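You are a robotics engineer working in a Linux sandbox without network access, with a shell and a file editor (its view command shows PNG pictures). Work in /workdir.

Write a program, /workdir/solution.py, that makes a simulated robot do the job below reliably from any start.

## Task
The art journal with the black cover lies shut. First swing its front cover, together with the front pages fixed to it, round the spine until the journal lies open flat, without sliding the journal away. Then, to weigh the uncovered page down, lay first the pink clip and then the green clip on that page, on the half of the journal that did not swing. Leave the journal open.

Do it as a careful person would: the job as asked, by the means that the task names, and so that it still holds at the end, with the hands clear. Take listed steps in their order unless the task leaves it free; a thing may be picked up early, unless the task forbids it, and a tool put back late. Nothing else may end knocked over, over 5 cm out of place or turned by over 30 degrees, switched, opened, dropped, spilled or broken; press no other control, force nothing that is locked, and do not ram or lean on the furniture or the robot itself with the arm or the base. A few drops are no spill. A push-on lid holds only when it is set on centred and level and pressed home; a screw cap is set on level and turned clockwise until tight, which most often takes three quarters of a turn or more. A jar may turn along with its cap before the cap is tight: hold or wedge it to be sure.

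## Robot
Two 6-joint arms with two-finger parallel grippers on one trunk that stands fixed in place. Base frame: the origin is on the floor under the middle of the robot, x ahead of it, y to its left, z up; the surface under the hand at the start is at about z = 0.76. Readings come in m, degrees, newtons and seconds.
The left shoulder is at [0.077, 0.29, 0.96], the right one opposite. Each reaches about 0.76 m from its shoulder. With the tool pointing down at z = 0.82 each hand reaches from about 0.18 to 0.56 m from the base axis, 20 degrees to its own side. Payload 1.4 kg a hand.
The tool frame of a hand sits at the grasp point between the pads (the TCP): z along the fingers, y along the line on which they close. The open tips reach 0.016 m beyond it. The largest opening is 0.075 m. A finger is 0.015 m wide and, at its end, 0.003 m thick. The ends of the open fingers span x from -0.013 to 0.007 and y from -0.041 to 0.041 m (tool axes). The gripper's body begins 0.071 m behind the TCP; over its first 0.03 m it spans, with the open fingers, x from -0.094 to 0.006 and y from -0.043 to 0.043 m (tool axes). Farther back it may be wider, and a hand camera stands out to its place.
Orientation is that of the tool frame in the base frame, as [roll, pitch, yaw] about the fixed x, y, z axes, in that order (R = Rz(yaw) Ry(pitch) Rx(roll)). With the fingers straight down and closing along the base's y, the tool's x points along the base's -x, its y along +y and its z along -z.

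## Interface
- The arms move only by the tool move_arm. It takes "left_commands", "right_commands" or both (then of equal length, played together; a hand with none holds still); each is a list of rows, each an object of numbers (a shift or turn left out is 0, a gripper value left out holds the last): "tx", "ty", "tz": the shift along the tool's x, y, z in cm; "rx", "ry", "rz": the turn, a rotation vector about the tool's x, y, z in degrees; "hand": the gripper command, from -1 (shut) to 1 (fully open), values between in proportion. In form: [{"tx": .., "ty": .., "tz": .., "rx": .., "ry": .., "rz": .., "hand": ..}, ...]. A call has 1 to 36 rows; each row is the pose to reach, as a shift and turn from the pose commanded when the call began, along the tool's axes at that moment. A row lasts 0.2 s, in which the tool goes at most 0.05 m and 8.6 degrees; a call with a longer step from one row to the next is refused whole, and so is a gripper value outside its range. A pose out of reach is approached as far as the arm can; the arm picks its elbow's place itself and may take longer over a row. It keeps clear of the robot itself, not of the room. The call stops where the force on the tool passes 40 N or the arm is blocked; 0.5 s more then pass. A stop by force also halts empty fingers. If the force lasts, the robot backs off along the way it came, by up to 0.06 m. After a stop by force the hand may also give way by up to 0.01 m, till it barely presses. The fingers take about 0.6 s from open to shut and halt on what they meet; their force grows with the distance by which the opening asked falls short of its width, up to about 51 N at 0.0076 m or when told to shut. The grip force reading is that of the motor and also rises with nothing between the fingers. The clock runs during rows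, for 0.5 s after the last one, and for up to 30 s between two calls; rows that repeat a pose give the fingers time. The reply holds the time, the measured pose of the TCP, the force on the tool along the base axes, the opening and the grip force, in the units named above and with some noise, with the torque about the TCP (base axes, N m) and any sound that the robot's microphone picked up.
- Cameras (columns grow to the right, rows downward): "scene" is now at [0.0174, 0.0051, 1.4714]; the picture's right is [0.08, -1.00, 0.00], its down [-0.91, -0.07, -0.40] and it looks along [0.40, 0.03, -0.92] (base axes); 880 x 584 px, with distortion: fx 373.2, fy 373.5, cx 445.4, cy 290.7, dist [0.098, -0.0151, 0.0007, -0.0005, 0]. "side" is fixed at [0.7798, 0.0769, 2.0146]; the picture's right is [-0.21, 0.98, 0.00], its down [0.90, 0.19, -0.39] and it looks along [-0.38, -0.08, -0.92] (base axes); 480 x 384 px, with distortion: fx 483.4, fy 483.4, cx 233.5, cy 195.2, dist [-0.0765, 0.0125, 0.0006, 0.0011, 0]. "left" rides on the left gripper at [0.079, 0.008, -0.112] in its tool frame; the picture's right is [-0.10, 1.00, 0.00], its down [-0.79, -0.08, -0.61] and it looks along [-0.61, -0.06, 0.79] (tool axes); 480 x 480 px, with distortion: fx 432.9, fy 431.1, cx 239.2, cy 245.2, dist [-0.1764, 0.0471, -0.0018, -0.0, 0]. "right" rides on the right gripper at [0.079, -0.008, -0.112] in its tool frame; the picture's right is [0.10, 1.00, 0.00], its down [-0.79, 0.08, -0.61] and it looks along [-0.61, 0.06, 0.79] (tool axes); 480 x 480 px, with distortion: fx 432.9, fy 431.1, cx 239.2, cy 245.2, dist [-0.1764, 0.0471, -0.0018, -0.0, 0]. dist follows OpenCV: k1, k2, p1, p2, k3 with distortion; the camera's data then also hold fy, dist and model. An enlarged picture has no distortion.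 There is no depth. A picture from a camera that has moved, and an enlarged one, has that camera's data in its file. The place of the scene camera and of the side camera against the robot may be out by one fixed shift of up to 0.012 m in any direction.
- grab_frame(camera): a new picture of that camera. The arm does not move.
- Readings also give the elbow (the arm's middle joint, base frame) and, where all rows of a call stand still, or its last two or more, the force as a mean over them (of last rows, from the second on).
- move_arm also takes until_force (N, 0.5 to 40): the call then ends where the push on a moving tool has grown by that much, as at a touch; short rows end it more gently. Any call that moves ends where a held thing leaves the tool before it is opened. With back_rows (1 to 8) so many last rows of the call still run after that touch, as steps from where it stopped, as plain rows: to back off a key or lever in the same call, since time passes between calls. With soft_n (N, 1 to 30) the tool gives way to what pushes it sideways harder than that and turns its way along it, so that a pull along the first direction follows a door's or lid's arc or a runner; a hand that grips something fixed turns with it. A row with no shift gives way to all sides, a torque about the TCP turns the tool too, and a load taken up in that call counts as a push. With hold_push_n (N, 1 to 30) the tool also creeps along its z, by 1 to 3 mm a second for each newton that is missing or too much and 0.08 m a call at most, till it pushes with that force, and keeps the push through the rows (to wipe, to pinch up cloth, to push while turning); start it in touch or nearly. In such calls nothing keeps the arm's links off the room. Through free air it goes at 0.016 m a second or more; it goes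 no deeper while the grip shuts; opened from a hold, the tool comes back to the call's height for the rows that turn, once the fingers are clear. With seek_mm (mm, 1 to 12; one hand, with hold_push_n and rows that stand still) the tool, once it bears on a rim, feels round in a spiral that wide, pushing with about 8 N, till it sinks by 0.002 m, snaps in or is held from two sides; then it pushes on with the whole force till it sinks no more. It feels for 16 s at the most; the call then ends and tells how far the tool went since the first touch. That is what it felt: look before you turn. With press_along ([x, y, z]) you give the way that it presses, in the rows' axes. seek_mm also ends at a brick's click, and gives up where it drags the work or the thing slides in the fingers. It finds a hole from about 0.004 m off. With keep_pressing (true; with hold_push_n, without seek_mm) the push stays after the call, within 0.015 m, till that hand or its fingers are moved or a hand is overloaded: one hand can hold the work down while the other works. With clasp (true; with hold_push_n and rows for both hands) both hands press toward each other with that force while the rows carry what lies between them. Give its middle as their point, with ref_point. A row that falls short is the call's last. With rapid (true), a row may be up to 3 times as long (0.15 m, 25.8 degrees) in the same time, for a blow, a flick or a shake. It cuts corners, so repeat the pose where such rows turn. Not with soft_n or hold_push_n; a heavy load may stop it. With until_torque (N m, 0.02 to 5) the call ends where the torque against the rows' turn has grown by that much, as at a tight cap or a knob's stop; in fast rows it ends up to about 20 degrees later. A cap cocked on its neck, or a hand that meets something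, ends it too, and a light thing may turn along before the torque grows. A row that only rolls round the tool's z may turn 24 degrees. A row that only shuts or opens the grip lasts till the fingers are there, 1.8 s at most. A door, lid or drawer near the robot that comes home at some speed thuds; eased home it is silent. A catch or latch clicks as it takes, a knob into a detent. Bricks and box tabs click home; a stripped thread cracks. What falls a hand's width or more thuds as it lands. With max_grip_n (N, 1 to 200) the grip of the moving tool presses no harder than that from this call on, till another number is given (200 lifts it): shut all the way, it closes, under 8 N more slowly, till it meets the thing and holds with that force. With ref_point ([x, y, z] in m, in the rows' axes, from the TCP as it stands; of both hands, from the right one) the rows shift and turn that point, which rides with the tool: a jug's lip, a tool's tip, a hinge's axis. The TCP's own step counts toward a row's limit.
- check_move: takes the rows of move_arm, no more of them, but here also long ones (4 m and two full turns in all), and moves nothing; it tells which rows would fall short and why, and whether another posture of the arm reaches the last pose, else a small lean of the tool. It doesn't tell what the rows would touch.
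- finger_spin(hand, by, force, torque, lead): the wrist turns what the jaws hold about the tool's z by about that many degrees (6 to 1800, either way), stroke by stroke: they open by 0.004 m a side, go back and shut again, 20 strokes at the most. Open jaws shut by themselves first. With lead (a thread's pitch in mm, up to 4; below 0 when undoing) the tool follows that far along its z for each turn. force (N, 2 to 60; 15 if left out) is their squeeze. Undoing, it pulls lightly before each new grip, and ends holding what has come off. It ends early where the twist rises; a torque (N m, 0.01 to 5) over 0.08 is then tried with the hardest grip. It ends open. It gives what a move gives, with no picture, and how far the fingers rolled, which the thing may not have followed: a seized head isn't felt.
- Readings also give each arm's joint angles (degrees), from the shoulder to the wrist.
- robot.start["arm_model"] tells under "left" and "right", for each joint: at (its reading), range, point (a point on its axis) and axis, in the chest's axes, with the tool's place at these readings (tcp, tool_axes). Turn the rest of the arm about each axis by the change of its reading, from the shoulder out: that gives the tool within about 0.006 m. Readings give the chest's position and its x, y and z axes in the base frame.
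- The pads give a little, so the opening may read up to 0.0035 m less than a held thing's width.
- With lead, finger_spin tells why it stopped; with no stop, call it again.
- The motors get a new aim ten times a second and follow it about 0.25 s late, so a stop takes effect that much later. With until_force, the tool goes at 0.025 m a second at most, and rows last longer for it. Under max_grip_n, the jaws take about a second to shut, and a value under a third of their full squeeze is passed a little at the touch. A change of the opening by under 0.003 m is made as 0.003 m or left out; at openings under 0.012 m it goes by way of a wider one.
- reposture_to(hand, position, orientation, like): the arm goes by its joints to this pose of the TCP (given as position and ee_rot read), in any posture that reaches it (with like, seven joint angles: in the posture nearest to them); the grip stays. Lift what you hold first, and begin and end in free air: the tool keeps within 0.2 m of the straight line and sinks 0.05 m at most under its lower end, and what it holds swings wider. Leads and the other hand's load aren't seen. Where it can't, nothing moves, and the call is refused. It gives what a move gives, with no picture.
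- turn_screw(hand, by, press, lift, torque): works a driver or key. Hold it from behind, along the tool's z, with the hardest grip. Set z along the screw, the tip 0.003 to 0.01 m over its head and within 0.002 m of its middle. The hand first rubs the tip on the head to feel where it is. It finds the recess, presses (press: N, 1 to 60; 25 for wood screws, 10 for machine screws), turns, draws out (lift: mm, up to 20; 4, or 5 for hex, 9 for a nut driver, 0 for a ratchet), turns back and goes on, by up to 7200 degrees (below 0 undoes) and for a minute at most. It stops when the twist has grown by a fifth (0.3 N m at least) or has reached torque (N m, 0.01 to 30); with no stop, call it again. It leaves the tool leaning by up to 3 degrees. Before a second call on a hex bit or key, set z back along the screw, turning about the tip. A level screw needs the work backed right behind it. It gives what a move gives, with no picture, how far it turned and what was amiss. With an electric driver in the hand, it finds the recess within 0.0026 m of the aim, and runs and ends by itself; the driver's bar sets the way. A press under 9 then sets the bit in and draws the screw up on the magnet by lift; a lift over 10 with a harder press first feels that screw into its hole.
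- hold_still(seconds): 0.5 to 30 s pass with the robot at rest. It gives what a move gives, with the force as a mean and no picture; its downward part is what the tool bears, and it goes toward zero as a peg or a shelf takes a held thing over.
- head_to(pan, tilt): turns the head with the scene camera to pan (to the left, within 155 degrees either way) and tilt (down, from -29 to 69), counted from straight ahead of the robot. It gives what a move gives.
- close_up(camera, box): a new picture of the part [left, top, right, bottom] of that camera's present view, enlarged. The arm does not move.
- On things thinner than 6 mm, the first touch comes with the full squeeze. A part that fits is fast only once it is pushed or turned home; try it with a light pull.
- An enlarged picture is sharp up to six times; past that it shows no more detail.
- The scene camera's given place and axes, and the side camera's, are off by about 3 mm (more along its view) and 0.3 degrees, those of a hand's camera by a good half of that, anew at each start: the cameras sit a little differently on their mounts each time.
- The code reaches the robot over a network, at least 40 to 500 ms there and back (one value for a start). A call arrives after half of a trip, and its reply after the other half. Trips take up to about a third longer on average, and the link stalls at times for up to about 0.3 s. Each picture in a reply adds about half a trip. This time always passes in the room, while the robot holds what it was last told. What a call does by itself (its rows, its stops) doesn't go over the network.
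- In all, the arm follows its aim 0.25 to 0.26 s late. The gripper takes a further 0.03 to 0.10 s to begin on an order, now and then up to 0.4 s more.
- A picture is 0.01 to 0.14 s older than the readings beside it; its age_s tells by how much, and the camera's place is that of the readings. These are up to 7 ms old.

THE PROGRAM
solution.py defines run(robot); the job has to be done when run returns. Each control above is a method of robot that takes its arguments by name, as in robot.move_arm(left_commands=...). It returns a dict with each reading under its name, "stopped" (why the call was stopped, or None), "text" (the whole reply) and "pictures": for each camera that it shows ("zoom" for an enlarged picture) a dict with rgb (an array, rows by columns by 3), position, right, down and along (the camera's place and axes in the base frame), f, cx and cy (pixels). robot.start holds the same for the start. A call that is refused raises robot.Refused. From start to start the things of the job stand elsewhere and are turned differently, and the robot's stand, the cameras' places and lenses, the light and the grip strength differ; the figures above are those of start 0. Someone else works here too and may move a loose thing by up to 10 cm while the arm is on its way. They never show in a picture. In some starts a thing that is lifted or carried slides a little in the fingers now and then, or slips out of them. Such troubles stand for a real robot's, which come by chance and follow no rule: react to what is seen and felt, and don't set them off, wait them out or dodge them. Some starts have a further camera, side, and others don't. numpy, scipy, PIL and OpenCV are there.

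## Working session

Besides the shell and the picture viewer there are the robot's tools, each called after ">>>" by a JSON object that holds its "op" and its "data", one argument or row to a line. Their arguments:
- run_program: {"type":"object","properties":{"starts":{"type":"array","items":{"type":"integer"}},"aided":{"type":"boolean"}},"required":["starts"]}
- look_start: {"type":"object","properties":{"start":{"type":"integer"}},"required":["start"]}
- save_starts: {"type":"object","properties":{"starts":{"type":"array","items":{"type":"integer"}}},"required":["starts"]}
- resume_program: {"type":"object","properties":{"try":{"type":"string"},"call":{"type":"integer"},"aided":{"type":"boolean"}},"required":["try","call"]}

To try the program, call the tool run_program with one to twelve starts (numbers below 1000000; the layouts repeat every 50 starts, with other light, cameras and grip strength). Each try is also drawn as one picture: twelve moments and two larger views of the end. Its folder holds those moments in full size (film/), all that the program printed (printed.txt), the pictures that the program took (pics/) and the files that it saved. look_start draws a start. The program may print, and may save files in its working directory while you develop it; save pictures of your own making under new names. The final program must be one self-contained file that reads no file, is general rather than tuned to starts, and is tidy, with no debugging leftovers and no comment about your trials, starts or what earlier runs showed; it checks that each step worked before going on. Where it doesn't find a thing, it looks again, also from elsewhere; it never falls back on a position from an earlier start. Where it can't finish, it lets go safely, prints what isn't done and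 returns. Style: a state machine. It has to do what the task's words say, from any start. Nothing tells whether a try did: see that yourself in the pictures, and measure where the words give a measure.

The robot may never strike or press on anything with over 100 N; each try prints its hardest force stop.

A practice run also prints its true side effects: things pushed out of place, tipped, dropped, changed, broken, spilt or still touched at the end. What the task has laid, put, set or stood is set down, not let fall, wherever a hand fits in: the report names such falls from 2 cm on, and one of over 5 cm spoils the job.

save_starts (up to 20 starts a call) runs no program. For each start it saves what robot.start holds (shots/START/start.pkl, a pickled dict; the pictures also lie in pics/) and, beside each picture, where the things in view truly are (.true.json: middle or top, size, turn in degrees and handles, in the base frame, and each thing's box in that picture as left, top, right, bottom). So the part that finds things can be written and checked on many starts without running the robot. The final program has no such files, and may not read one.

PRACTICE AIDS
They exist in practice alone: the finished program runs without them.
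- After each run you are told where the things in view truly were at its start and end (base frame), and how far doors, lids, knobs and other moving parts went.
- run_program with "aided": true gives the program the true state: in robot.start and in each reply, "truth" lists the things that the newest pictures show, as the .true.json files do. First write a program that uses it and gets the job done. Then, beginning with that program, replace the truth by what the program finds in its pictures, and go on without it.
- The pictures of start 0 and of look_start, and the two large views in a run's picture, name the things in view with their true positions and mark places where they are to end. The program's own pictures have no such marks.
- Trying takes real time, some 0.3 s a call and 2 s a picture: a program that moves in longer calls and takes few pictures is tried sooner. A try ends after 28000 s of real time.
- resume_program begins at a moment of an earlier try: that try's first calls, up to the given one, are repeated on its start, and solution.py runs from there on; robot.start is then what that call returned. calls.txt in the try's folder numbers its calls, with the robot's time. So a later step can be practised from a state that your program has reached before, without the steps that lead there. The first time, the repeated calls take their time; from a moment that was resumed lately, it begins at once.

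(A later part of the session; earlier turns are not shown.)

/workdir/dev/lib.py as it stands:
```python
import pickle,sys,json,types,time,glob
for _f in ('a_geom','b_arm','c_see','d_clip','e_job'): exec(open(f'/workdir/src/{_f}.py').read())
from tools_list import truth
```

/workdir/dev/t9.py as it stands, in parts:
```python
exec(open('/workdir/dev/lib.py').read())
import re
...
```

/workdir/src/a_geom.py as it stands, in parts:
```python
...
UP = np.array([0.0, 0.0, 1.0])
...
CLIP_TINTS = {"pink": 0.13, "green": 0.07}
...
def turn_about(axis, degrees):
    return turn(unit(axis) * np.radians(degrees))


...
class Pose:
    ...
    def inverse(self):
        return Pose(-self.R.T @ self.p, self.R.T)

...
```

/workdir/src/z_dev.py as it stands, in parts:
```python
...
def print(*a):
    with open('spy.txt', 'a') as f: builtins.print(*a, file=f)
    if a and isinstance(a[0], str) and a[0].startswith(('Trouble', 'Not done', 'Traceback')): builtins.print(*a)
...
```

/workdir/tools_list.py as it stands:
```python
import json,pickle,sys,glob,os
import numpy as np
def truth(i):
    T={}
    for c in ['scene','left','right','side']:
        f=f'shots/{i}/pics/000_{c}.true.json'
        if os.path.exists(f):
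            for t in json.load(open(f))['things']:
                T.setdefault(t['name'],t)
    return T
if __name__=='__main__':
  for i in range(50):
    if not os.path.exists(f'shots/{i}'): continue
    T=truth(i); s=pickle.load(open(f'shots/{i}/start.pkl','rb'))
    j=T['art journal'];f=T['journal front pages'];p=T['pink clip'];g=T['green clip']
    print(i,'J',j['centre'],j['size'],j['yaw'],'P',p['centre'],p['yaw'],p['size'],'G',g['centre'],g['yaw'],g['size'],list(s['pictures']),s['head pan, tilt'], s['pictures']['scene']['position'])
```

View /workdir/runs/016_start20/film.png

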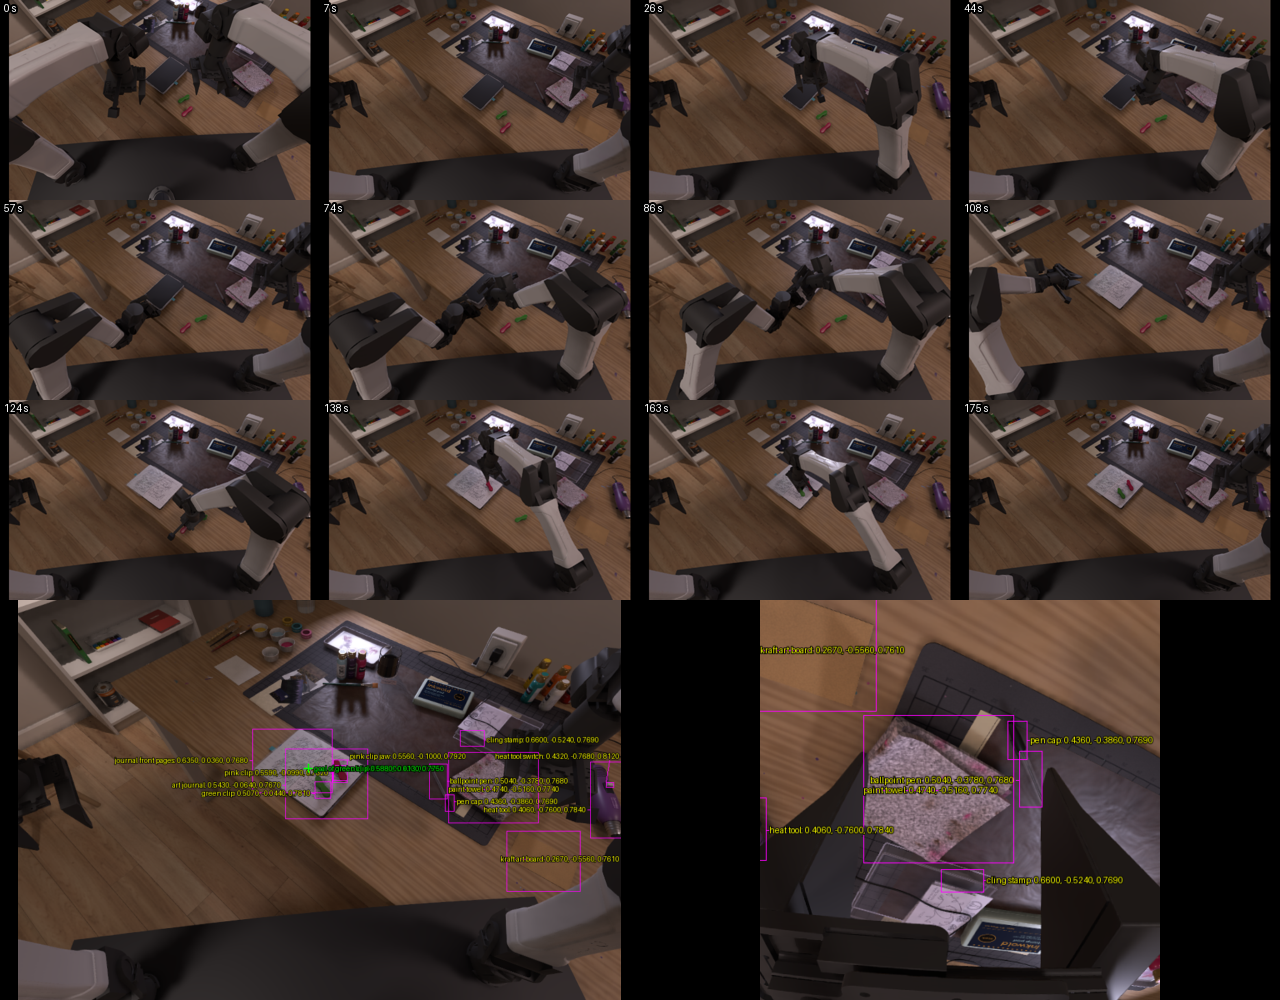

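>>> {"op": "run_program", "data": {
  "starts": [103,104,107,108,110,111,112,114,115,117],
  "aided": true
}}

```text
start 103: the program ran to its end; ended at 138 s after 82 calls; force stops 0; side effects: none; picture: runs/017_start103/film.png
truly, at the start (base frame, m): journal front pages middle [0.567, -0.027, 0.777], turned to -0.0 degrees (shut 0.0, open 183.0); pink clip middle [0.377, -0.211, 0.768], turned -5.0 degrees; art journal middle [0.568, -0.029, 0.767], turned -135.0 degrees; green clip middle [0.466, -0.225, 0.768], turned 8.0 degrees; pink clip jaw middle [0.38, -0.212, 0.778], turned to -0.0 degrees (shut 0.0, open 34.0); green clip jaw middle [0.469, -0.225, 0.778], turned to -0.0 degrees (shut 0.0, open 34.0); pen cap middle [0.471, -0.35, 0.769], turned -175.0 degrees; written journal page middle [0.568, -0.026, 0.773], turned to -0.0 degrees (shut 0.0, open 181.0); blank journal page middle [0.568, -0.026, 0.773], turned to -0.0 degrees (shut 0.0, open 181.0); ballpoint pen middle [0.539, -0.343, 0.768], turned -175.0 degrees
truly, at the end (base frame, m): journal front pages middle [0.666, 0.071, 0.767], turned to 182.1 degrees (shut 0.0, open 183.0); pink clip middle [0.59, -0.064, 0.782], turned 22.0 degrees; art journal middle [0.57, -0.026, 0.767], turned -135.0 degrees; green clip middle [0.537, -0.008, 0.781], turned 31.0 degrees; kraft art board middle [0.302, -0.521, 0.761], turned -42.0 degrees; pen cap middle [0.471, -0.35, 0.769], turned -175.0 degrees; paint towel middle [0.51, -0.48, 0.774], its own corners [[0.541, -0.372, 0.766], [0.53, -0.375, 0.772], [0.519, -0.367, 0.776], [0.544, -0.377, 0.783]], 27% lying open; ballpoint pen middle [0.539, -0.343, 0.768], turned -175.0 degrees; wooden stamp middle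 [0.202, -0.654, 0.773], turned -138.0 degrees; wooden stamp middle [0.255, -0.707, 0.773], turned -131.0 degrees; wooden stamp middle [0.188, -0.739, 0.773], turned -129.0 degrees; heat tool middle [0.442, -0.725, 0.784], turned 163.0 degrees
truly, parts that move: journal front pages turns from 0 (shut) to 183 (open) degrees: -0 at the start, -0 to 182.1 on the way, 182.1 at the end; pink clip jaw turns from 0 (shut) to 34 (open) degrees: -0 at the start, -0 to -0 on the way, -0 at the end; green clip jaw turns from 0 (shut) to 34 (open) degrees: -0 at the start, -0 to -0 on the way, -0 at the end; written journal page turns from 0 (shut) to 181 (open) degrees: -0 at the start, -0 to -0 on the way, -0 at the end; blank journal page turns from 0 (shut) to 181 (open) degrees: -0 at the start, -0 to -0 on the way, -0 at the end; stamp case lid turns from 0 (shut) to 175 (open) degrees: -0 at the start, -0 to -0 on the way, -0 at the end

start 104: the program ran to its end; ended at 133 s after 82 calls; force stops 0; side effects: none; picture: runs/017_start104/film.png
truly, at the start (base frame, m): journal front pages middle [0.496, -0.027, 0.777], turned to -0.0 degrees (shut 0.0, open 183.0); pink clip middle [0.276, -0.105, 0.768], turned 114.0 degrees; art journal middle [0.498, -0.029, 0.767], turned -135.0 degrees; green clip middle [0.463, -0.158, 0.768], turned -70.0 degrees; pink clip jaw middle [0.275, -0.103, 0.778], turned to -0.0 degrees (shut 0.0, open 34.0); green clip jaw middle [0.464, -0.161, 0.778], turned to -0.0 degrees (shut 0.0, open 34.0); written journal page middle [0.497, -0.026, 0.773], turned to -0.0 degrees (shut 0.0, open 181.0); blank journal page middle [0.497, -0.026, 0.773], turned to -0.0 degrees (shut 0.0, open 181.0); pen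 cap middle [0.4, -0.35, 0.769], turned -175.0 degrees; ballpoint pen middle [0.469, -0.343, 0.768], turned -175.0 degrees
truly, at the end (base frame, m): journal front pages middle [0.595, 0.072, 0.767], turned to 182.1 degrees (shut 0.0, open 183.0); pink clip middle [0.519, -0.059, 0.782], turned 27.0 degrees; art journal middle [0.5, -0.026, 0.767], turned -135.0 degrees; green clip middle [0.464, -0.004, 0.781], turned 35.0 degrees; pen cap middle [0.4, -0.35, 0.769], turned -175.0 degrees; kraft art board middle [0.231, -0.521, 0.761], turned -42.0 degrees; paint towel middle [0.439, -0.48, 0.774], its own corners [[0.47, -0.372, 0.766], [0.459, -0.375, 0.772], [0.449, -0.367, 0.776], [0.474, -0.377, 0.783]], 27% lying open; ballpoint pen middle [0.469, -0.343, 0.768], turned -175.0 degrees; heat tool switch middle [0.396, -0.732, 0.812], slid to 0.0 (shut 0.0, open 0.012); heat tool middle [0.371, -0.725, 0.784], turned 163.0 degrees; cling stamp middle [0.624, -0.489, 0.769], turned -135.0 degrees; stamp case lid middle [0.643, -0.573, 0.784], turned to -0.0 degrees (shut 0.0, open 175.0)
truly, parts that move: journal front pages turns from 0 (shut) to 183 (open) degrees: -0 at the start, -0 to 182.1 on the way, 182.1 at the end; pink clip jaw turns from 0 (shut) to 34 (open) degrees: -0 at the start, -0 to 0.3 on the way, -0 at the end; green clip jaw turns from 0 (shut) to 34 (open) degrees: -0 at the start, -0 to -0 on the way, -0 at the end; written journal page turns from 0 (shut) to 181 (open) degrees: -0 at the start, -0 to -0 on the way, -0 at the end; blank journal page turns from 0 (shut) to 181 (open) degrees: -0 at the start, -0 to -0 on the way, -0 at the end; stamp case lid turns from 0 (shut) to 175 (open) degrees: -0 at the start, -0 to -0 on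 the way, -0 at the end; heat tool switch slides from 0 (shut) to 12 (open) mm: 0 at the start, 0 to 0 on the way, 0 at the end

start 107: the program ran to its end; ended at 137 s after 81 calls; force stops 0; side effects: none; picture: runs/017_start107/film.png
truly, at the start (base frame, m): journal front pages middle [0.567, 0.044, 0.777], turned to -0.0 degrees (shut 0.0, open 183.0); pink clip middle [0.385, -0.037, 0.768], turned 147.0 degrees; art journal middle [0.568, 0.042, 0.767], turned -135.0 degrees; green clip middle [0.476, -0.148, 0.768], turned 170.0 degrees; pink clip jaw middle [0.383, -0.036, 0.778], turned to -0.0 degrees (shut 0.0, open 34.0); green clip jaw middle [0.473, -0.147, 0.778], turned to -0.0 degrees (shut 0.0, open 34.0); pen cap middle [0.471, -0.28, 0.769], turned -175.0 degrees; written journal page middle [0.568, 0.045, 0.773], turned to -0.0 degrees (shut 0.0, open 181.0); blank journal page middle [0.568, 0.045, 0.773], turned to -0.0 degrees (shut 0.0, open 181.0); ballpoint pen middle [0.539, -0.272, 0.768], turned -175.0 degrees; kraft art board middle [0.302, -0.45, 0.761], turned -42.0 degrees; paint towel middle [0.51, -0.409, 0.774], its own corners [[0.541, -0.301, 0.766], [0.53, -0.304, 0.772], [0.519, -0.296, 0.776], [0.544, -0.306, 0.783]], 27% lying open
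truly, at the end (base frame, m): journal front pages middle [0.664, 0.141, 0.767], turned to 182.1 degrees (shut 0.0, open 183.0); pink clip middle [0.591, 0.01, 0.782], turned -150.0 degrees; art journal middle [0.569, 0.044, 0.767], turned -135.0 degrees; green clip middle [0.535, 0.068, 0.781], turned -143.0 degrees; kraft art board middle [0.302, -0.45, 0.761], turned -42.0 degrees; wooden stamp middle [0.202, -0.583, 0.773], turned -138.0 degrees; paint towel middle [0.51, -0.409, 0.774], its own corners [[0.541, -0.301, 0.766], [0.53, -0.304, 0.772], [0.519, -0.296, 0.776], [0.544, -0.306, 0.783]], 27% lying open; pen cap middle [0.471, -0.28, 0.769], turned -175.0 degrees; wooden stamp middle [0.255, -0.636, 0.773], turned -131.0 degrees; heat tool switch middle [0.467, -0.662, 0.812], slid to 0.0 (shut 0.0, open 0.012); heat tool middle [0.442, -0.654, 0.784], turned 163.0 degrees; ballpoint pen middle [0.539, -0.272, 0.768], turned -175.0 degrees; wooden stamp middle [0.241, -0.721, 0.773], turned -143.0 degrees; blue clip jaw middle [0.349, -0.766, 0.778], turned to -0.0 degrees (shut 0.0, open 34.0); blue clip middle [0.347, -0.764, 0.768], turned -51.0 degrees
truly, parts that move: journal front pages turns from 0 (shut) to 183 (open) degrees: -0 at the start, -0 to 182.1 on the way, 182.1 at the end; pink clip jaw turns from 0 (shut) to 34 (open) degrees: -0 at the start, -0 to -0 on the way, -0 at the end; green clip jaw turns from 0 (shut) to 34 (open) degrees: -0 at the start, -0 to -0 on the way, -0 at the end; written journal page turns from 0 (shut) to 181 (open) degrees: -0 at the start, -0 to -0 on the way, -0 at the end; blank journal page turns from 0 (shut) to 181 (open) degrees: -0 at the start, -0 to -0 on the way, -0 at the end; heat tool switch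 slides from 0 (shut) to 12 (open) mm: 0 at the start, 0 to 0 on the way, 0 at the end; blue clip jaw turns from 0 (shut) to 34 (open) degrees: -0 at the start, -0 to -0 on the way, -0 at the end; stamp case lid turns from 0 (shut) to 175 (open) degrees: -0 at the start, -0 to -0 on the way, -0 at the end

start 108: the program ran to its end; ended at 131 s after 80 calls; force stops 0; side effects: none; picture: runs/017_start108/film.png
truly, at the start (base frame, m): journal front pages middle [0.532, 0.009, 0.777], turned to -0.0 degrees (shut 0.0, open 183.0); pink clip middle [0.431, -0.218, 0.768], turned -143.0 degrees; art journal middle [0.533, 0.007, 0.767], turned -135.0 degrees; green clip middle [0.338, -0.114, 0.768], turned -45.0 degrees; green clip jaw middle [0.34, -0.117, 0.778], turned to -0.0 degrees (shut 0.0, open 34.0); pink clip jaw middle [0.428, -0.22, 0.778], turned to -0.0 degrees (shut 0.0, open 34.0); pen cap middle [0.436, -0.315, 0.769], turned -175.0 degrees; ballpoint pen middle [0.504, -0.308, 0.768], turned -175.0 degrees; written journal page middle [0.533, 0.01, 0.773], turned to -0.0 degrees (shut 0.0, open 181.0); blank journal page middle [0.533, 0.01, 0.773], turned to -0.0 degrees (shut 0.0, open 181.0); paint towel middle [0.474, -0.445, 0.774], its own corners [[0.505, -0.337, 0.766], [0.495, -0.339, 0.772], [0.484, -0.331, 0.776], [0.509, -0.342, 0.783]], 27% lying open; kraft art board middle [0.267, -0.486, 0.761], turned -42.0 degrees
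truly, at the end (base frame, m): journal front pages middle [0.629, 0.106, 0.767], turned to 182.1 degrees (shut 0.0, open 183.0); pink clip middle [0.554, -0.023, 0.782], turned -154.0 degrees; art journal middle [0.534, 0.008, 0.767], turned -135.0 degrees; green clip middle [0.5, 0.03, 0.781], turned 35.0 degrees; kraft art board middle [0.267, -0.486, 0.761], turned -42.0 degrees; pen cap middle [0.436, -0.315, 0.769], turned -175.0 degrees; paint towel middle [0.474, -0.445, 0.774], its own corners [[0.505, -0.337, 0.766], [0.495, -0.339, 0.772], [0.484, -0.331, 0.776], [0.509, -0.342, 0.783]], 27% lying open; ballpoint pen middle [0.504, -0.308, 0.768], turned -175.0 degrees; wooden stamp middle [0.166, -0.619, 0.773], turned -138.0 degrees; wooden stamp middle [0.219, -0.672, 0.773], turned -131.0 degrees; heat tool switch middle [0.432, -0.697, 0.812], slid to 0.0 (shut 0.0, open 0.012); heat tool middle [0.406, -0.689, 0.784], turned 163.0 degrees; wooden stamp middle [0.152, -0.704, 0.773], turned -129.0 degrees; wooden stamp middle [0.205, -0.757, 0.773], turned -143.0 degrees; cling stamp middle [0.66, -0.454, 0.769], turned -135.0 degrees
truly, parts that move: journal front pages turns from 0 (shut) to 183 (open) degrees: -0 at the start, -0 to 182.1 on the way, 182.1 at the end; green clip jaw turns from 0 (shut) to 34 (open) degrees: -0 at the start, -0 to -0 on the way, -0 at the end; pink clip jaw turns from 0 (shut) to 34 (open) degrees: -0 at the start, -0 to -0 on the way, -0 at the end; written journal page turns from 0 (shut) to 181 (open) degrees: -0 at the start, -0 to -0 on the way, -0 at the end; blank journal page turns from 0 (shut) to 181 (open) degrees: -0 at the start, -0 to -0 on the way, -0 at the end; stamp case lid turns from 0 (shut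) to 175 (open) degrees: -0 at the start, -0 to -0 on the way, -0 at the end; heat tool switch slides from 0 (shut) to 12 (open) mm: 0 at the start, 0 to 0 on the way, 0 at the end

start 110: the program ran to its end; ended at 136 s after 82 calls; force stops 0; side effects: none; picture: runs/017_start110/film.png
truly, at the start (base frame, m): journal front pages middle [0.536, 0.038, 0.777], turned to -0.0 degrees (shut 0.0, open 183.0); pink clip middle [0.313, -0.139, 0.768], turned 110.0 degrees; art journal middle [0.538, 0.036, 0.767], turned -133.0 degrees; green clip middle [0.391, -0.02, 0.768], turned -10.0 degrees; pink clip jaw middle [0.312, -0.136, 0.778], turned to -0.0 degrees (shut 0.0, open 34.0); green clip jaw middle [0.394, -0.021, 0.778], turned to -0.0 degrees (shut 0.0, open 34.0); pen cap middle [0.401, -0.28, 0.769], turned -175.0 degrees; ballpoint pen middle [0.469, -0.272, 0.768], turned -175.0 degrees; written journal page middle [0.537, 0.039, 0.773], turned to -0.0 degrees (shut 0.0, open 181.0); blank journal page middle [0.537, 0.039, 0.773], turned to -0.0 degrees (shut 0.0, open 181.0); paint towel middle [0.439, -0.409, 0.774], its own corners [[0.47, -0.301, 0.766], [0.459, -0.304, 0.772], [0.449, -0.296, 0.776], [0.474, -0.307, 0.783]], 27% lying open; kraft art board middle [0.231, -0.45, 0.761], turned -42.0 degrees
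truly, at the end (base frame, m): journal front pages middle [0.633, 0.139, 0.768], turned to 182.1 degrees (shut 0.0, open 183.0); pink clip middle [0.563, 0.005, 0.782], turned 34.0 degrees; art journal middle [0.542, 0.038, 0.767], turned -133.0 degrees; green clip middle [0.501, 0.063, 0.781], turned 40.0 degrees; kraft art board middle [0.231, -0.45, 0.761], turned -42.0 degrees; paint towel middle [0.439, -0.409, 0.774], its own corners [[0.47, -0.301, 0.766], [0.459, -0.304, 0.772], [0.449, -0.296, 0.776], [0.474, -0.307, 0.783]], 27% lying open; pen cap middle [0.401, -0.28, 0.769], turned -175.0 degrees; ballpoint pen middle [0.469, -0.272, 0.768], turned -175.0 degrees; heat tool switch middle [0.396, -0.662, 0.812], slid to 0.0 (shut 0.0, open 0.012); heat tool middle [0.371, -0.654, 0.784], turned 163.0 degrees; wooden stamp middle [0.184, -0.636, 0.773], turned -131.0 degrees; wooden stamp middle [0.117, -0.668, 0.773], turned -129.0 degrees; cling stamp middle [0.624, -0.418, 0.769], turned -135.0 degrees; wooden stamp middle [0.17, -0.721, 0.773], turned -143.0 degrees; stamp case lid middle [0.643, -0.502, 0.784], turned to -0.0 degrees (shut 0.0, open 175.0); heart stamp set middle [0.664, -0.473, 0.789], turned -133.0 degrees
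truly, parts that move: journal front pages turns from 0 (shut) to 183 (open) degrees: -0 at the start, -0 to 182.1 on the way, 182.1 at the end; pink clip jaw turns from 0 (shut) to 34 (open) degrees: -0 at the start, -0 to -0 on the way, -0 at the end; green clip jaw turns from 0 (shut) to 34 (open) degrees: -0 at the start, -0 to 0.3 on the way, -0 at the end; written journal page turns from 0 (shut) to 181 (open) degrees: -0 at the start, -0 to -0 on the way, -0 at the end; blank journal page turns from 0 (shut) to 181 (open) degrees: -0 at the start, -0 to -0 on the way, -0 at the end; heat tool switch slides from 0 (shut) to 12 (open) mm: 0 at the start, 0 to 0 on the way, 0 at the end; stamp case lid turns from 0 (shut) to 175 (open) degrees: -0 at the start, -0 to -0 on the way, -0 at the end

start 111: the program ran to its end; ended at 137 s after 81 calls; force stops 0; side effects: none; picture: runs/017_start111/film.png
truly, at the start (base frame, m): journal front pages middle [0.496, -0.027, 0.777], turned to -0.0 degrees (shut 0.0, open 183.0); pink clip middle [0.32, -0.057, 0.768], turned -97.0 degrees; art journal middle [0.498, -0.029, 0.767], turned -135.0 degrees; green clip middle [0.371, -0.224, 0.768], turned -175.0 degrees; pink clip jaw middle [0.32, -0.06, 0.778], turned to -0.0 degrees (shut 0.0, open 34.0); green clip jaw middle [0.368, -0.224, 0.778], turned to -0.0 degrees (shut 0.0, open 34.0); pen cap middle [0.4, -0.35, 0.769], turned -175.0 degrees; written journal page middle [0.497, -0.026, 0.773], turned to -0.0 degrees (shut 0.0, open 181.0); blank journal page middle [0.497, -0.026, 0.773], turned to -0.0 degrees (shut 0.0, open 181.0); ballpoint pen middle [0.469, -0.343, 0.768], turned -175.0 degrees; paint towel middle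 [0.439, -0.48, 0.774], its own corners [[0.47, -0.372, 0.766], [0.459, -0.375, 0.772], [0.449, -0.367, 0.776], [0.474, -0.377, 0.783]], 27% lying open
truly, at the end (base frame, m): journal front pages middle [0.593, 0.071, 0.767], turned to 182.1 degrees (shut 0.0, open 183.0); pink clip middle [0.512, -0.057, 0.782], turned -153.0 degrees; art journal middle [0.498, -0.026, 0.767], turned -135.0 degrees; green clip middle [0.455, -0.002, 0.781], turned -144.0 degrees; pen cap middle [0.4, -0.35, 0.769], turned -175.0 degrees; kraft art board middle [0.231, -0.521, 0.761], turned -42.0 degrees; paint towel middle [0.439, -0.48, 0.774], its own corners [[0.47, -0.372, 0.766], [0.459, -0.375, 0.772], [0.449, -0.367, 0.776], [0.474, -0.377, 0.783]], 27% lying open; ballpoint pen middle [0.469, -0.343, 0.768], turned -175.0 degrees; wooden stamp middle [0.131, -0.654, 0.773], turned -138.0 degrees; heat tool switch middle [0.396, -0.732, 0.812], slid to 0.0 (shut 0.0, open 0.012); wooden stamp middle [0.184, -0.707, 0.773], turned -131.0 degrees; heat tool middle [0.371, -0.725, 0.784], turned 163.0 degrees; cling stamp middle [0.624, -0.489, 0.769], turned -135.0 degrees; wooden stamp middle [0.117, -0.739, 0.773], turned -129.0 degrees; stamp case lid middle [0.643, -0.573, 0.784], turned to -0.0 degrees (shut 0.0, open 175.0); heart stamp set middle [0.664, -0.543, 0.789], turned -134.0 degrees
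truly, parts that move: journal front pages turns from 0 (shut) to 183 (open) degrees: -0 at the start, -0 to 182.1 on the way, 182.1 at the end; pink clip jaw turns from 0 (shut) to 34 (open) degrees: -0 at the start, -0 to -0 on the way, -0 at the end; green clip jaw turns from 0 (shut) to 34 (open) degrees: -0 at the start, -0 to -0 on the way, -0 at the end; written journal page turns from 0 (shut) to 181 (open) degrees: -0 at the start, -0 to -0 on the way, -0 at the end; blank journal page turns from 0 (shut) to 181 (open) degrees: -0 at the start, -0 to -0 on the way, -0 at the end; stamp case lid turns from 0 (shut) to 175 (open) degrees: -0 at the start, -0 to -0 on the way, -0 at the end; heat tool switch slides from 0 (shut) to 12 (open) mm: 0 at the start, 0 to 0 on the way, 0 at the end

start 112: the program ran to its end; ended at 135 s after 81 calls; force stops 0; side effects: none; picture: runs/017_start112/film.png
truly, at the start (base frame, m): journal front pages middle [0.496, 0.044, 0.777], turned to -0.0 degrees (shut 0.0, open 183.0); pink clip middle [0.26, -0.119, 0.768], turned -34.0 degrees; art journal middle [0.498, 0.042, 0.767], turned -135.0 degrees; green clip middle [0.334, -0.12, 0.768], turned -50.0 degrees; pink clip jaw middle [0.262, -0.121, 0.778], turned to -0.0 degrees (shut 0.0, open 34.0); green clip jaw middle [0.336, -0.123, 0.778], turned to -0.0 degrees (shut 0.0, open 34.0); written journal page middle [0.497, 0.045, 0.773], turned to -0.0 degrees (shut 0.0, open 181.0); blank journal page middle [0.497, 0.045, 0.773], turned to -0.0 degrees (shut 0.0, open 181.0); pen cap middle [0.401, -0.28, 0.769], turned -175.0 degrees; ballpoint pen middle [0.469, -0.272, 0.768], turned -175.0 degrees; paint towel middle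 [0.439, -0.409, 0.774], its own corners [[0.47, -0.301, 0.766], [0.459, -0.304, 0.772], [0.449, -0.296, 0.776], [0.474, -0.307, 0.783]], 27% lying open; kraft art board middle [0.231, -0.45, 0.761], turned -42.0 degrees
truly, at the end (base frame, m): journal front pages middle [0.594, 0.142, 0.767], turned to 182.1 degrees (shut 0.0, open 183.0); pink clip middle [0.525, 0.011, 0.782], turned -146.0 degrees; art journal middle [0.499, 0.044, 0.767], turned -135.0 degrees; green clip middle [0.462, 0.063, 0.781], turned 43.0 degrees; kraft art board middle [0.231, -0.45, 0.761], turned -42.0 degrees; paint towel middle [0.439, -0.409, 0.774], its own corners [[0.47, -0.301, 0.766], [0.459, -0.304, 0.772], [0.449, -0.296, 0.776], [0.474, -0.307, 0.783]], 27% lying open; pen cap middle [0.401, -0.28, 0.769], turned -175.0 degrees; ballpoint pen middle [0.469, -0.272, 0.768], turned -175.0 degrees; heat tool switch middle [0.396, -0.662, 0.812], slid to 0.0 (shut 0.0, open 0.012); heat tool middle [0.371, -0.654, 0.784], turned 163.0 degrees; wooden stamp middle [0.184, -0.636, 0.773], turned -131.0 degrees; cling stamp middle [0.624, -0.418, 0.769], turned -135.0 degrees; stamp case lid middle [0.643, -0.502, 0.784], turned to -0.0 degrees (shut 0.0, open 175.0); stamp case middle [0.644, -0.502, 0.773], turned -136.0 degrees; heart stamp set middle [0.664, -0.473, 0.789], turned -133.0 degrees; green clip jaw middle [0.464, 0.065, 0.791], turned to -0.0 degrees (shut 0.0, open 34.0)
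truly, parts that move: journal front pages turns from 0 (shut) to 183 (open) degrees: -0 at the start, -0 to 182.1 on the way, 182.1 at the end; pink clip jaw turns from 0 (shut) to 34 (open) degrees: -0 at the start, -0 to -0 on the way, -0 at the end; green clip jaw turns from 0 (shut) to 34 (open) degrees: -0 at the start, -0 to 0.2 on the way, -0 at the end; written journal page turns from 0 (shut) to 181 (open) degrees: -0 at the start, -0 to -0 on the way, -0 at the end; blank journal page turns from 0 (shut) to 181 (open) degrees: -0 at the start, -0 to -0 on the way, -0 at the end; stamp case lid turns from 0 (shut) to 175 (open) degrees: -0 at the start, -0 to -0 on the way, -0 at the end; heat tool switch slides from 0 (shut) to 12 (open) mm: 0 at the start, 0 to 0 on the way, 0 at the end

start 114: the program ran to its end; ended at 146 s after 83 calls; force stops 0; side effects: none; picture: runs/017_start114/film.png
truly, at the start (base frame, m): journal front pages middle [0.532, 0.009, 0.777], turned to -0.0 degrees (shut 0.0, open 183.0); pink clip middle [0.447, -0.157, 0.768], turned 147.0 degrees; art journal middle [0.533, 0.007, 0.767], turned -135.0 degrees; green clip middle [0.363, -0.041, 0.768], turned -60.0 degrees; green clip jaw middle [0.365, -0.044, 0.778], turned to -0.0 degrees (shut 0.0, open 34.0); pink clip jaw middle [0.444, -0.155, 0.778], turned to -0.0 degrees (shut 0.0, open 34.0); pen cap middle [0.436, -0.315, 0.769], turned -175.0 degrees; written journal page middle [0.533, 0.01, 0.773], turned to -0.0 degrees (shut 0.0, open 181.0); blank journal page middle [0.533, 0.01, 0.773], turned to -0.0 degrees (shut 0.0, open 181.0); ballpoint pen middle [0.504, -0.308, 0.768], turned -175.0 degrees; paint towel middle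 [0.474, -0.445, 0.774], its own corners [[0.505, -0.337, 0.766], [0.495, -0.339, 0.772], [0.484, -0.331, 0.776], [0.509, -0.342, 0.783]], 27% lying open; kraft art board middle [0.267, -0.486, 0.761], turned -42.0 degrees
truly, at the end (base frame, m): journal front pages middle [0.629, 0.108, 0.767], turned to 182.1 degrees (shut 0.0, open 183.0); pink clip middle [0.553, -0.026, 0.782], turned -153.0 degrees; art journal middle [0.535, 0.009, 0.767], turned -134.0 degrees; green clip middle [0.496, 0.027, 0.781], turned -145.0 degrees; kraft art board middle [0.267, -0.486, 0.761], turned -42.0 degrees; pen cap middle [0.436, -0.315, 0.769], turned -175.0 degrees; paint towel middle [0.474, -0.445, 0.774], its own corners [[0.505, -0.337, 0.766], [0.495, -0.339, 0.772], [0.484, -0.331, 0.776], [0.509, -0.342, 0.783]], 27% lying open; ballpoint pen middle [0.504, -0.308, 0.768], turned -175.0 degrees; wooden stamp middle [0.166, -0.619, 0.773], turned -138.0 degrees; wooden stamp middle [0.219, -0.672, 0.773], turned -131.0 degrees; heat tool switch middle [0.432, -0.697, 0.812], slid to 0.0 (shut 0.0, open 0.012); heat tool middle [0.406, -0.689, 0.784], turned 163.0 degrees; wooden stamp middle [0.152, -0.704, 0.773], turned -129.0 degrees; cling stamp middle [0.66, -0.454, 0.769], turned -135.0 degrees
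truly, parts that move: journal front pages turns from 0 (shut) to 183 (open) degrees: -0 at the start, -0 to 182.1 on the way, 182.1 at the end; green clip jaw turns from 0 (shut) to 34 (open) degrees: -0 at the start, -0 to -0 on the way, -0 at the end; pink clip jaw turns from 0 (shut) to 34 (open) degrees: -0 at the start, -0 to -0 on the way, -0 at the end; written journal page turns from 0 (shut) to 181 (open) degrees: -0 at the start, -0 to -0 on the way, -0 at the end; blank journal page turns from 0 (shut) to 181 (open) degrees: -0 at the start, -0 to -0 on the way, -0 at the end; stamp case lid turns from 0 (shut) to 175 (open) degrees: -0 at the start, -0 to -0 on the way, -0 at the end; heat tool switch slides from 0 (shut) to 12 (open) mm: 0 at the start, 0 to 0 on the way, 0 at the end

start 115: the program ran to its end; ended at 153 s after 90 calls; force stops 0; side effects: none; picture: runs/017_start115/film.png
truly, at the start (base frame, m): journal front pages middle [0.567, -0.027, 0.777], turned to -0.0 degrees (shut 0.0, open 183.0); pink clip middle [0.342, -0.264, 0.768], turned -138.0 degrees; art journal middle [0.568, -0.029, 0.767], turned -135.0 degrees; green clip middle [0.406, -0.173, 0.768], turned 55.0 degrees; pink clip jaw middle [0.339, -0.266, 0.778], turned to -0.0 degrees (shut 0.0, open 34.0); green clip jaw middle [0.408, -0.17, 0.778], turned to -0.0 degrees (shut 0.0, open 34.0); pen cap middle [0.471, -0.35, 0.769], turned -175.0 degrees; written journal page middle [0.568, -0.026, 0.773], turned to -0.0 degrees (shut 0.0, open 181.0); blank journal page middle [0.568, -0.026, 0.773], turned to -0.0 degrees (shut 0.0, open 181.0); ballpoint pen middle [0.539, -0.343, 0.768], turned -175.0 degrees; kraft art board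 middle [0.302, -0.521, 0.761], turned -42.0 degrees
truly, at the end (base frame, m): journal front pages middle [0.665, 0.071, 0.767], turned to 182.1 degrees (shut 0.0, open 183.0); pink clip middle [0.591, -0.062, 0.782], turned -157.0 degrees; art journal middle [0.571, -0.027, 0.767], turned -135.0 degrees; green clip middle [0.534, -0.008, 0.781], turned 30.0 degrees; kraft art board middle [0.302, -0.521, 0.761], turned -42.0 degrees; pen cap middle [0.471, -0.35, 0.769], turned -175.0 degrees; paint towel middle [0.51, -0.48, 0.774], its own corners [[0.541, -0.372, 0.766], [0.53, -0.375, 0.772], [0.519, -0.367, 0.776], [0.544, -0.377, 0.783]], 27% lying open; ballpoint pen middle [0.539, -0.343, 0.768], turned -175.0 degrees; wooden stamp middle [0.202, -0.654, 0.773], turned -138.0 degrees; wooden stamp middle [0.255, -0.707, 0.773], turned -131.0 degrees; heat tool middle [0.441, -0.725, 0.784], turned 163.0 degrees
truly, parts that move: journal front pages turns from 0 (shut) to 183 (open) degrees: -0 at the start, -0 to 182.1 on the way, 182.1 at the end; pink clip jaw turns from 0 (shut) to 34 (open) degrees: -0 at the start, -0 to -0 on the way, -0 at the end; green clip jaw turns from 0 (shut) to 34 (open) degrees: -0 at the start, -0 to -0 on the way, -0 at the end; written journal page turns from 0 (shut) to 181 (open) degrees: -0 at the start, -0 to -0 on the way, -0 at the end; blank journal page turns from 0 (shut) to 181 (open) degrees: -0 at the start, -0 to -0 on the way, -0 at the end
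Trouble in pick: the pink clip is not where it was

start 117: the program ran to its end; ended at 158 s after 80 calls; force stops 0; side effects: none; picture: runs/017_start117/film.png
truly, at the start (base frame, m): journal front pages middle [0.567, -0.027, 0.777], turned to -0.0 degrees (shut 0.0, open 183.0); pink clip middle [0.519, -0.189, 0.77], turned 178.0 degrees; art journal middle [0.568, -0.029, 0.767], turned -135.0 degrees; green clip middle [0.443, -0.18, 0.768], turned -142.0 degrees; green clip jaw middle [0.44, -0.181, 0.778], turned to -0.0 degrees (shut 0.0, open 34.0); pink clip jaw middle [0.515, -0.189, 0.779], turned to -0.0 degrees (shut 0.0, open 34.0); pen cap middle [0.471, -0.35, 0.769], turned -175.0 degrees; ballpoint pen middle [0.539, -0.343, 0.768], turned -175.0 degrees; written journal page middle [0.568, -0.026, 0.773], turned to -0.0 degrees (shut 0.0, open 181.0); blank journal page middle [0.568, -0.026, 0.773], turned to -0.0 degrees (shut 0.0, open 181.0); kraft art board middle [0.302, -0.521, 0.761], turned -42.0 degrees; paint towel middle [0.51, -0.48, 0.774], its own corners [[0.541, -0.372, 0.766], [0.53, -0.375, 0.772], [0.519, -0.367, 0.776], [0.544, -0.377, 0.783]], 27% lying open
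truly, at the end (base frame, m): journal front pages middle [0.664, 0.072, 0.767], turned to 182.1 degrees (shut 0.0, open 183.0); pink clip middle [0.585, -0.067, 0.782], turned -156.0 degrees; art journal middle [0.57, -0.027, 0.767], turned -135.0 degrees; green clip middle [0.534, -0.01, 0.781], turned -148.0 degrees; kraft art board middle [0.302, -0.521, 0.761], turned -42.0 degrees; pen cap middle [0.471, -0.35, 0.769], turned -175.0 degrees; paint towel middle [0.51, -0.48, 0.774], its own corners [[0.541, -0.372, 0.766], [0.53, -0.375, 0.772], [0.519, -0.367, 0.776], [0.544, -0.377, 0.783]], 27% lying open; ballpoint pen middle [0.539, -0.343, 0.768], turned -175.0 degrees; wooden stamp middle [0.202, -0.654, 0.773], turned -138.0 degrees; wooden stamp middle [0.255, -0.707, 0.773], turned -131.0 degrees; heat tool middle [0.442, -0.725, 0.784], turned 163.0 degrees
truly, parts that move: journal front pages turns from 0 (shut) to 183 (open) degrees: -0 at the start, -0 to 182.1 on the way, 182.1 at the end; green clip jaw turns from 0 (shut) to 34 (open) degrees: -0 at the start, -0 to 0.1 on the way, -0 at the end; pink clip jaw turns from 0 (shut) to 34 (open) degrees: -0 at the start, -0 to -0 on the way, -0 at the end; written journal page turns from 0 (shut) to 181 (open) degrees: -0 at the start, -0 to -0 on the way, -0 at the end; blank journal page turns from 0 (shut) to 181 (open) degrees: -0 at the start, -0 to -0 on the way, -0 at the end; stamp case lid turns from 0 (shut) to 175 (open) degrees: -0 at the start, -0 to -0 on the way, -0 at the end
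```

```bash
cd /workdir; cat > dev/sum.py <<'E'
exec(open('/workdir/dev/lib.py').read())
import re
for f in sorted(glob.glob(f'runs/{sys.argv[1]}*/log.pkl')):
    log=pickle.load(open(f,'rb')); T={}; first={}
    for name,kw,rep in log:
        for t in rep.get('truth',[]) or []:
            T[t['name']]=t; first.setdefault(t['name'],t)
    J=Pose(T['journal front pages']['pivot'],turn_about(UP,T['art journal']['yaw']))
    spy=open(f.replace('log.pkl','spy.txt')).read()
    rel=re.findall(r'tip z (\S+)',spy); tips=re.findall(r'tip in clip \[([^\]]*)\]',spy)
    print(f[5:-8],'slide',np.round(np.linalg.norm(np.subtract(T['art journal']['centre'],first['art journal']['centre']))*1000),[((J.inverse()(T[n+' clip']['centre'])*1000).round().astype(int).tolist(),T[n+' clip']['tilt']) for n in CLIP_TINTS],'rel',rel,'tips',[' '.join(t.split()) for t in tips],'hook',re.findall(r'  tip \[([^\]]*)\]',spy)[:1],'Trouble',spy.count('Trouble'))
E
python dev/sum.py 01[467]
```

```text
014_start53 slide 2.0 [([74, 50, 8], 1), ([76, -38, 7], 1)] rel ['7.3', '9.3'] tips ['-4.3 -0.2 2.', '-0.3 -0.2 3.8'] hook ['145.9 -10.7  -6.3'] Trouble 1
014_start54 slide 0.0 [([81, 37, 8], 1), ([81, -40, 7], 1)] rel ['5.1', '4.2'] tips ['-3.2 0.5 3.1', '-0.3 0.2 4.1', '-0.6 0.7 3.2', '-2.5 -1.9 1.9'] hook ['145.8 -12.4  -7. '] Trouble 2
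014_start57 slide 1.0 [([74, 40, 8], 1), ([79, -40, 7], 1)] rel ['3.8', '7.1'] tips ['1.2 -0.7 1.5', '-1.8 0.5 4.'] hook ['144.9 -12.2  -7.9'] Trouble 0
014_start60 slide 3.0 [([83, 42, 8], 1), ([88, -36, 7], 1)] rel ['4.1', '4.0'] tips ['0. -0.9 2.6', '-1.8 -0.7 2.4'] hook ['147.7  -9.2  -8.8'] Trouble 0
014_start66 slide 1.0 [([366, -57, -6], 0), ([243, -30, -6], 0)] rel [] tips [] hook ['146.4 -11.   -7.8'] Trouble 17
014_start68 slide 4.0 [([74, 38, 8], 1), ([76, -40, 7], 1)] rel ['-11.6', '15.7', '8.8', '7.6'] tips ['-3.7 0.3 3.6', '-4. -8.5 8.8', '-5.3 2.7 7.3', '1.4 -2.2 3.5'] hook ['146.4 -11.7  -7.2'] Trouble 2
014_start70 slide 1.0 [([79, 35, 8], 1), ([78, -42, 7], 1)] rel ['-9.4', '1.9', '1.7'] tips ['-3.8 -0.1 4.', '1.5 2. 2.6', '-3.6 0.4 3.9'] hook ['144.8 -10.6  -6.8'] Trouble 0
014_start73 slide 7.0 [([80, 38, 8], 1), ([86, -39, 7], 1)] rel ['6.8', '4.8'] tips ['0.5 0.9 2.9', '-2.3 2.7 3.8'] hook ['146.8 -11.6  -7.4'] Trouble 0
014_start74 slide 4.0 [([78, 38, 8], 1), ([83, -39, 7], 1)] rel ['3.8', '2.6'] tips ['3.3 -0.3 3.4', '3.9 -0.6 3.4'] hook ['145.1 -12.3  -7.1'] Trouble 1
014_start77 slide 3.0 [([81, 44, 8], 1), ([80, -36, 7], 1)] rel ['-10.8', '8.9', '5.9'] tips ['-0.7 2.2 4.', '-1.8 -0.5 5.', '-1.4 0.5 4.2'] hook ['145.3 -12.5  -5.5'] Trouble 0
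016_start16 slide 2.0 [([76, 44, 8], 1), ([80, -35, 7], 1)] rel ['-11.2', '13.7', '6.4'] tips ['-2. -1.8 4.2', '5.4 1.1 3.1', '-0.5 0.3 3.5'] hook ['147.5 -11.7  -8.7'] Trouble 0
016_start18 slide 0.0 [([81, 45, 8], 1), ([82, -40, 7], 1)] rel ['-3.8', '8.1', '7.9'] tips ['-1. -0.2 3.1', '-1.8 -0.2 3.3', '-0.3 -1. 4.8'] hook ['144.1 -11.3  -5.8'] Trouble 0
016_start20 slide 10.0 [([82, 39, 8], 1), ([79, -37, 7], 1)] rel ['4.1', '1.6'] tips ['2.8 2.3 3.6', '3.6 2.2 2.9'] hook ['146.8 -12.4  -6.2'] Trouble 1
016_start27 slide 1.0 [([81, 45, 8], 1), ([80, -35, 7], 1)] rel ['-12.4', '6.0', '6.5'] tips ['6.8 -2.4 2.', '-0.2 0.3 3.2', '-1.3 0.6 5.1'] hook ['145.  -13.   -7.2'] Trouble 0
016_start66 slide 1.0 [([76, 40, 8], 1), ([83, -40, 7], 1)] rel ['15.1', '4.9'] tips ['3.5 -0.6 4.3', '-1.7 -1. 4.4'] hook ['145.2 -10.7  -6.2'] Trouble 1
016_start68 slide 0.0 [([75, 42, 8], 1), ([79, -37, 7], 1)] rel ['-11.2', '15.3', '7.4'] tips ['-3. 0.7 3.5', '-6.4 -0.2 2.1', '3.4 0.9 3.4'] hook ['145.1 -12.1  -6.1'] Trouble 1
017_start103 slide 4.0 [([81, 43, 8], 1), ([79, -34, 7], 1)] rel ['7.7', '6.5'] tips ['2.2 1. 5.', '-0. -0.8 3.7'] hook ['144.6 -10.5  -6.2'] Trouble 0
017_start104 slide 4.0 [([79, 40, 8], 1), ([79, -38, 7], 1)] rel ['4.7', '6.8'] tips ['-3. 1.1 1.9', '-3.5 0.4 5.4'] hook ['144.4 -11.2  -6.9'] Trouble 0
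017_start107 slide 2.0 [([77, 42, 8], 1), ([76, -39, 7], 1)] rel ['3.7', '5.9'] tips ['-1.2 1. 2.1', '-1.1 -1.2 4.4'] hook ['147.3 -10.7  -6.3'] Trouble 0
017_start108 slide 1.0 [([76, 39, 8], 1), ([76, -37, 7], 1)] rel ['6.8', '3.8'] tips ['-0.7 2.4 4.6', '-1.4 -1.6 2.2'] hook ['144.5  -9.7  -6.7'] Trouble 0
017_start110 slide 4.0 [([79, 40, 8], 1), ([78, -44, 7], 1)] rel ['7.8', '3.7'] tips ['-2.2 -0.1 2.8', '-1.6 -0.4 2.8'] hook ['144.7  -9.1  -6.6'] Trouble 0
017_start111 slide 3.0 [([81, 34, 8], 1), ([82, -45, 7], 1)] rel ['3.9', '4.3'] tips ['4. -1.1 2.9', '1.8 1.1 3.2'] hook ['144.9 -10.3  -5.9'] Trouble 0
017_start112 slide 2.0 [([74, 44, 8], 1), ([81, -37, 7], 1)] rel ['5.7', '5.3'] tips ['9.4 -1. 3.8', '-0.8 -1.4 1.8'] hook ['146.  -12.   -7.7'] Trouble 0
017_start114 slide 3.0 [([81, 40, 8], 1), ([83, -38, 7], 1)] rel ['7.5', '6.9'] tips ['-1.2 -3. 4.4', '3.1 -1.1 4.9'] hook ['143.4 -12.3  -5.1'] Trouble 0
017_start115 slide 4.0 [([78, 42, 8], 1), ([81, -37, 7], 1)] rel ['13.0', '4.1'] tips ['4.3 0.6 3.', '-1.2 -0.8 3.8'] hook ['145.4 -12.1  -7.7'] Trouble 1
017_start117 slide 3.0 [([87, 42, 8], 1), ([83, -35, 7], 1)] rel ['6.3', '7.0'] tips ['-2.8 -0.8 4.9', '-2.9 1.5 4.9'] hook ['144.5 -13.   -6.4'] Trouble 0
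```

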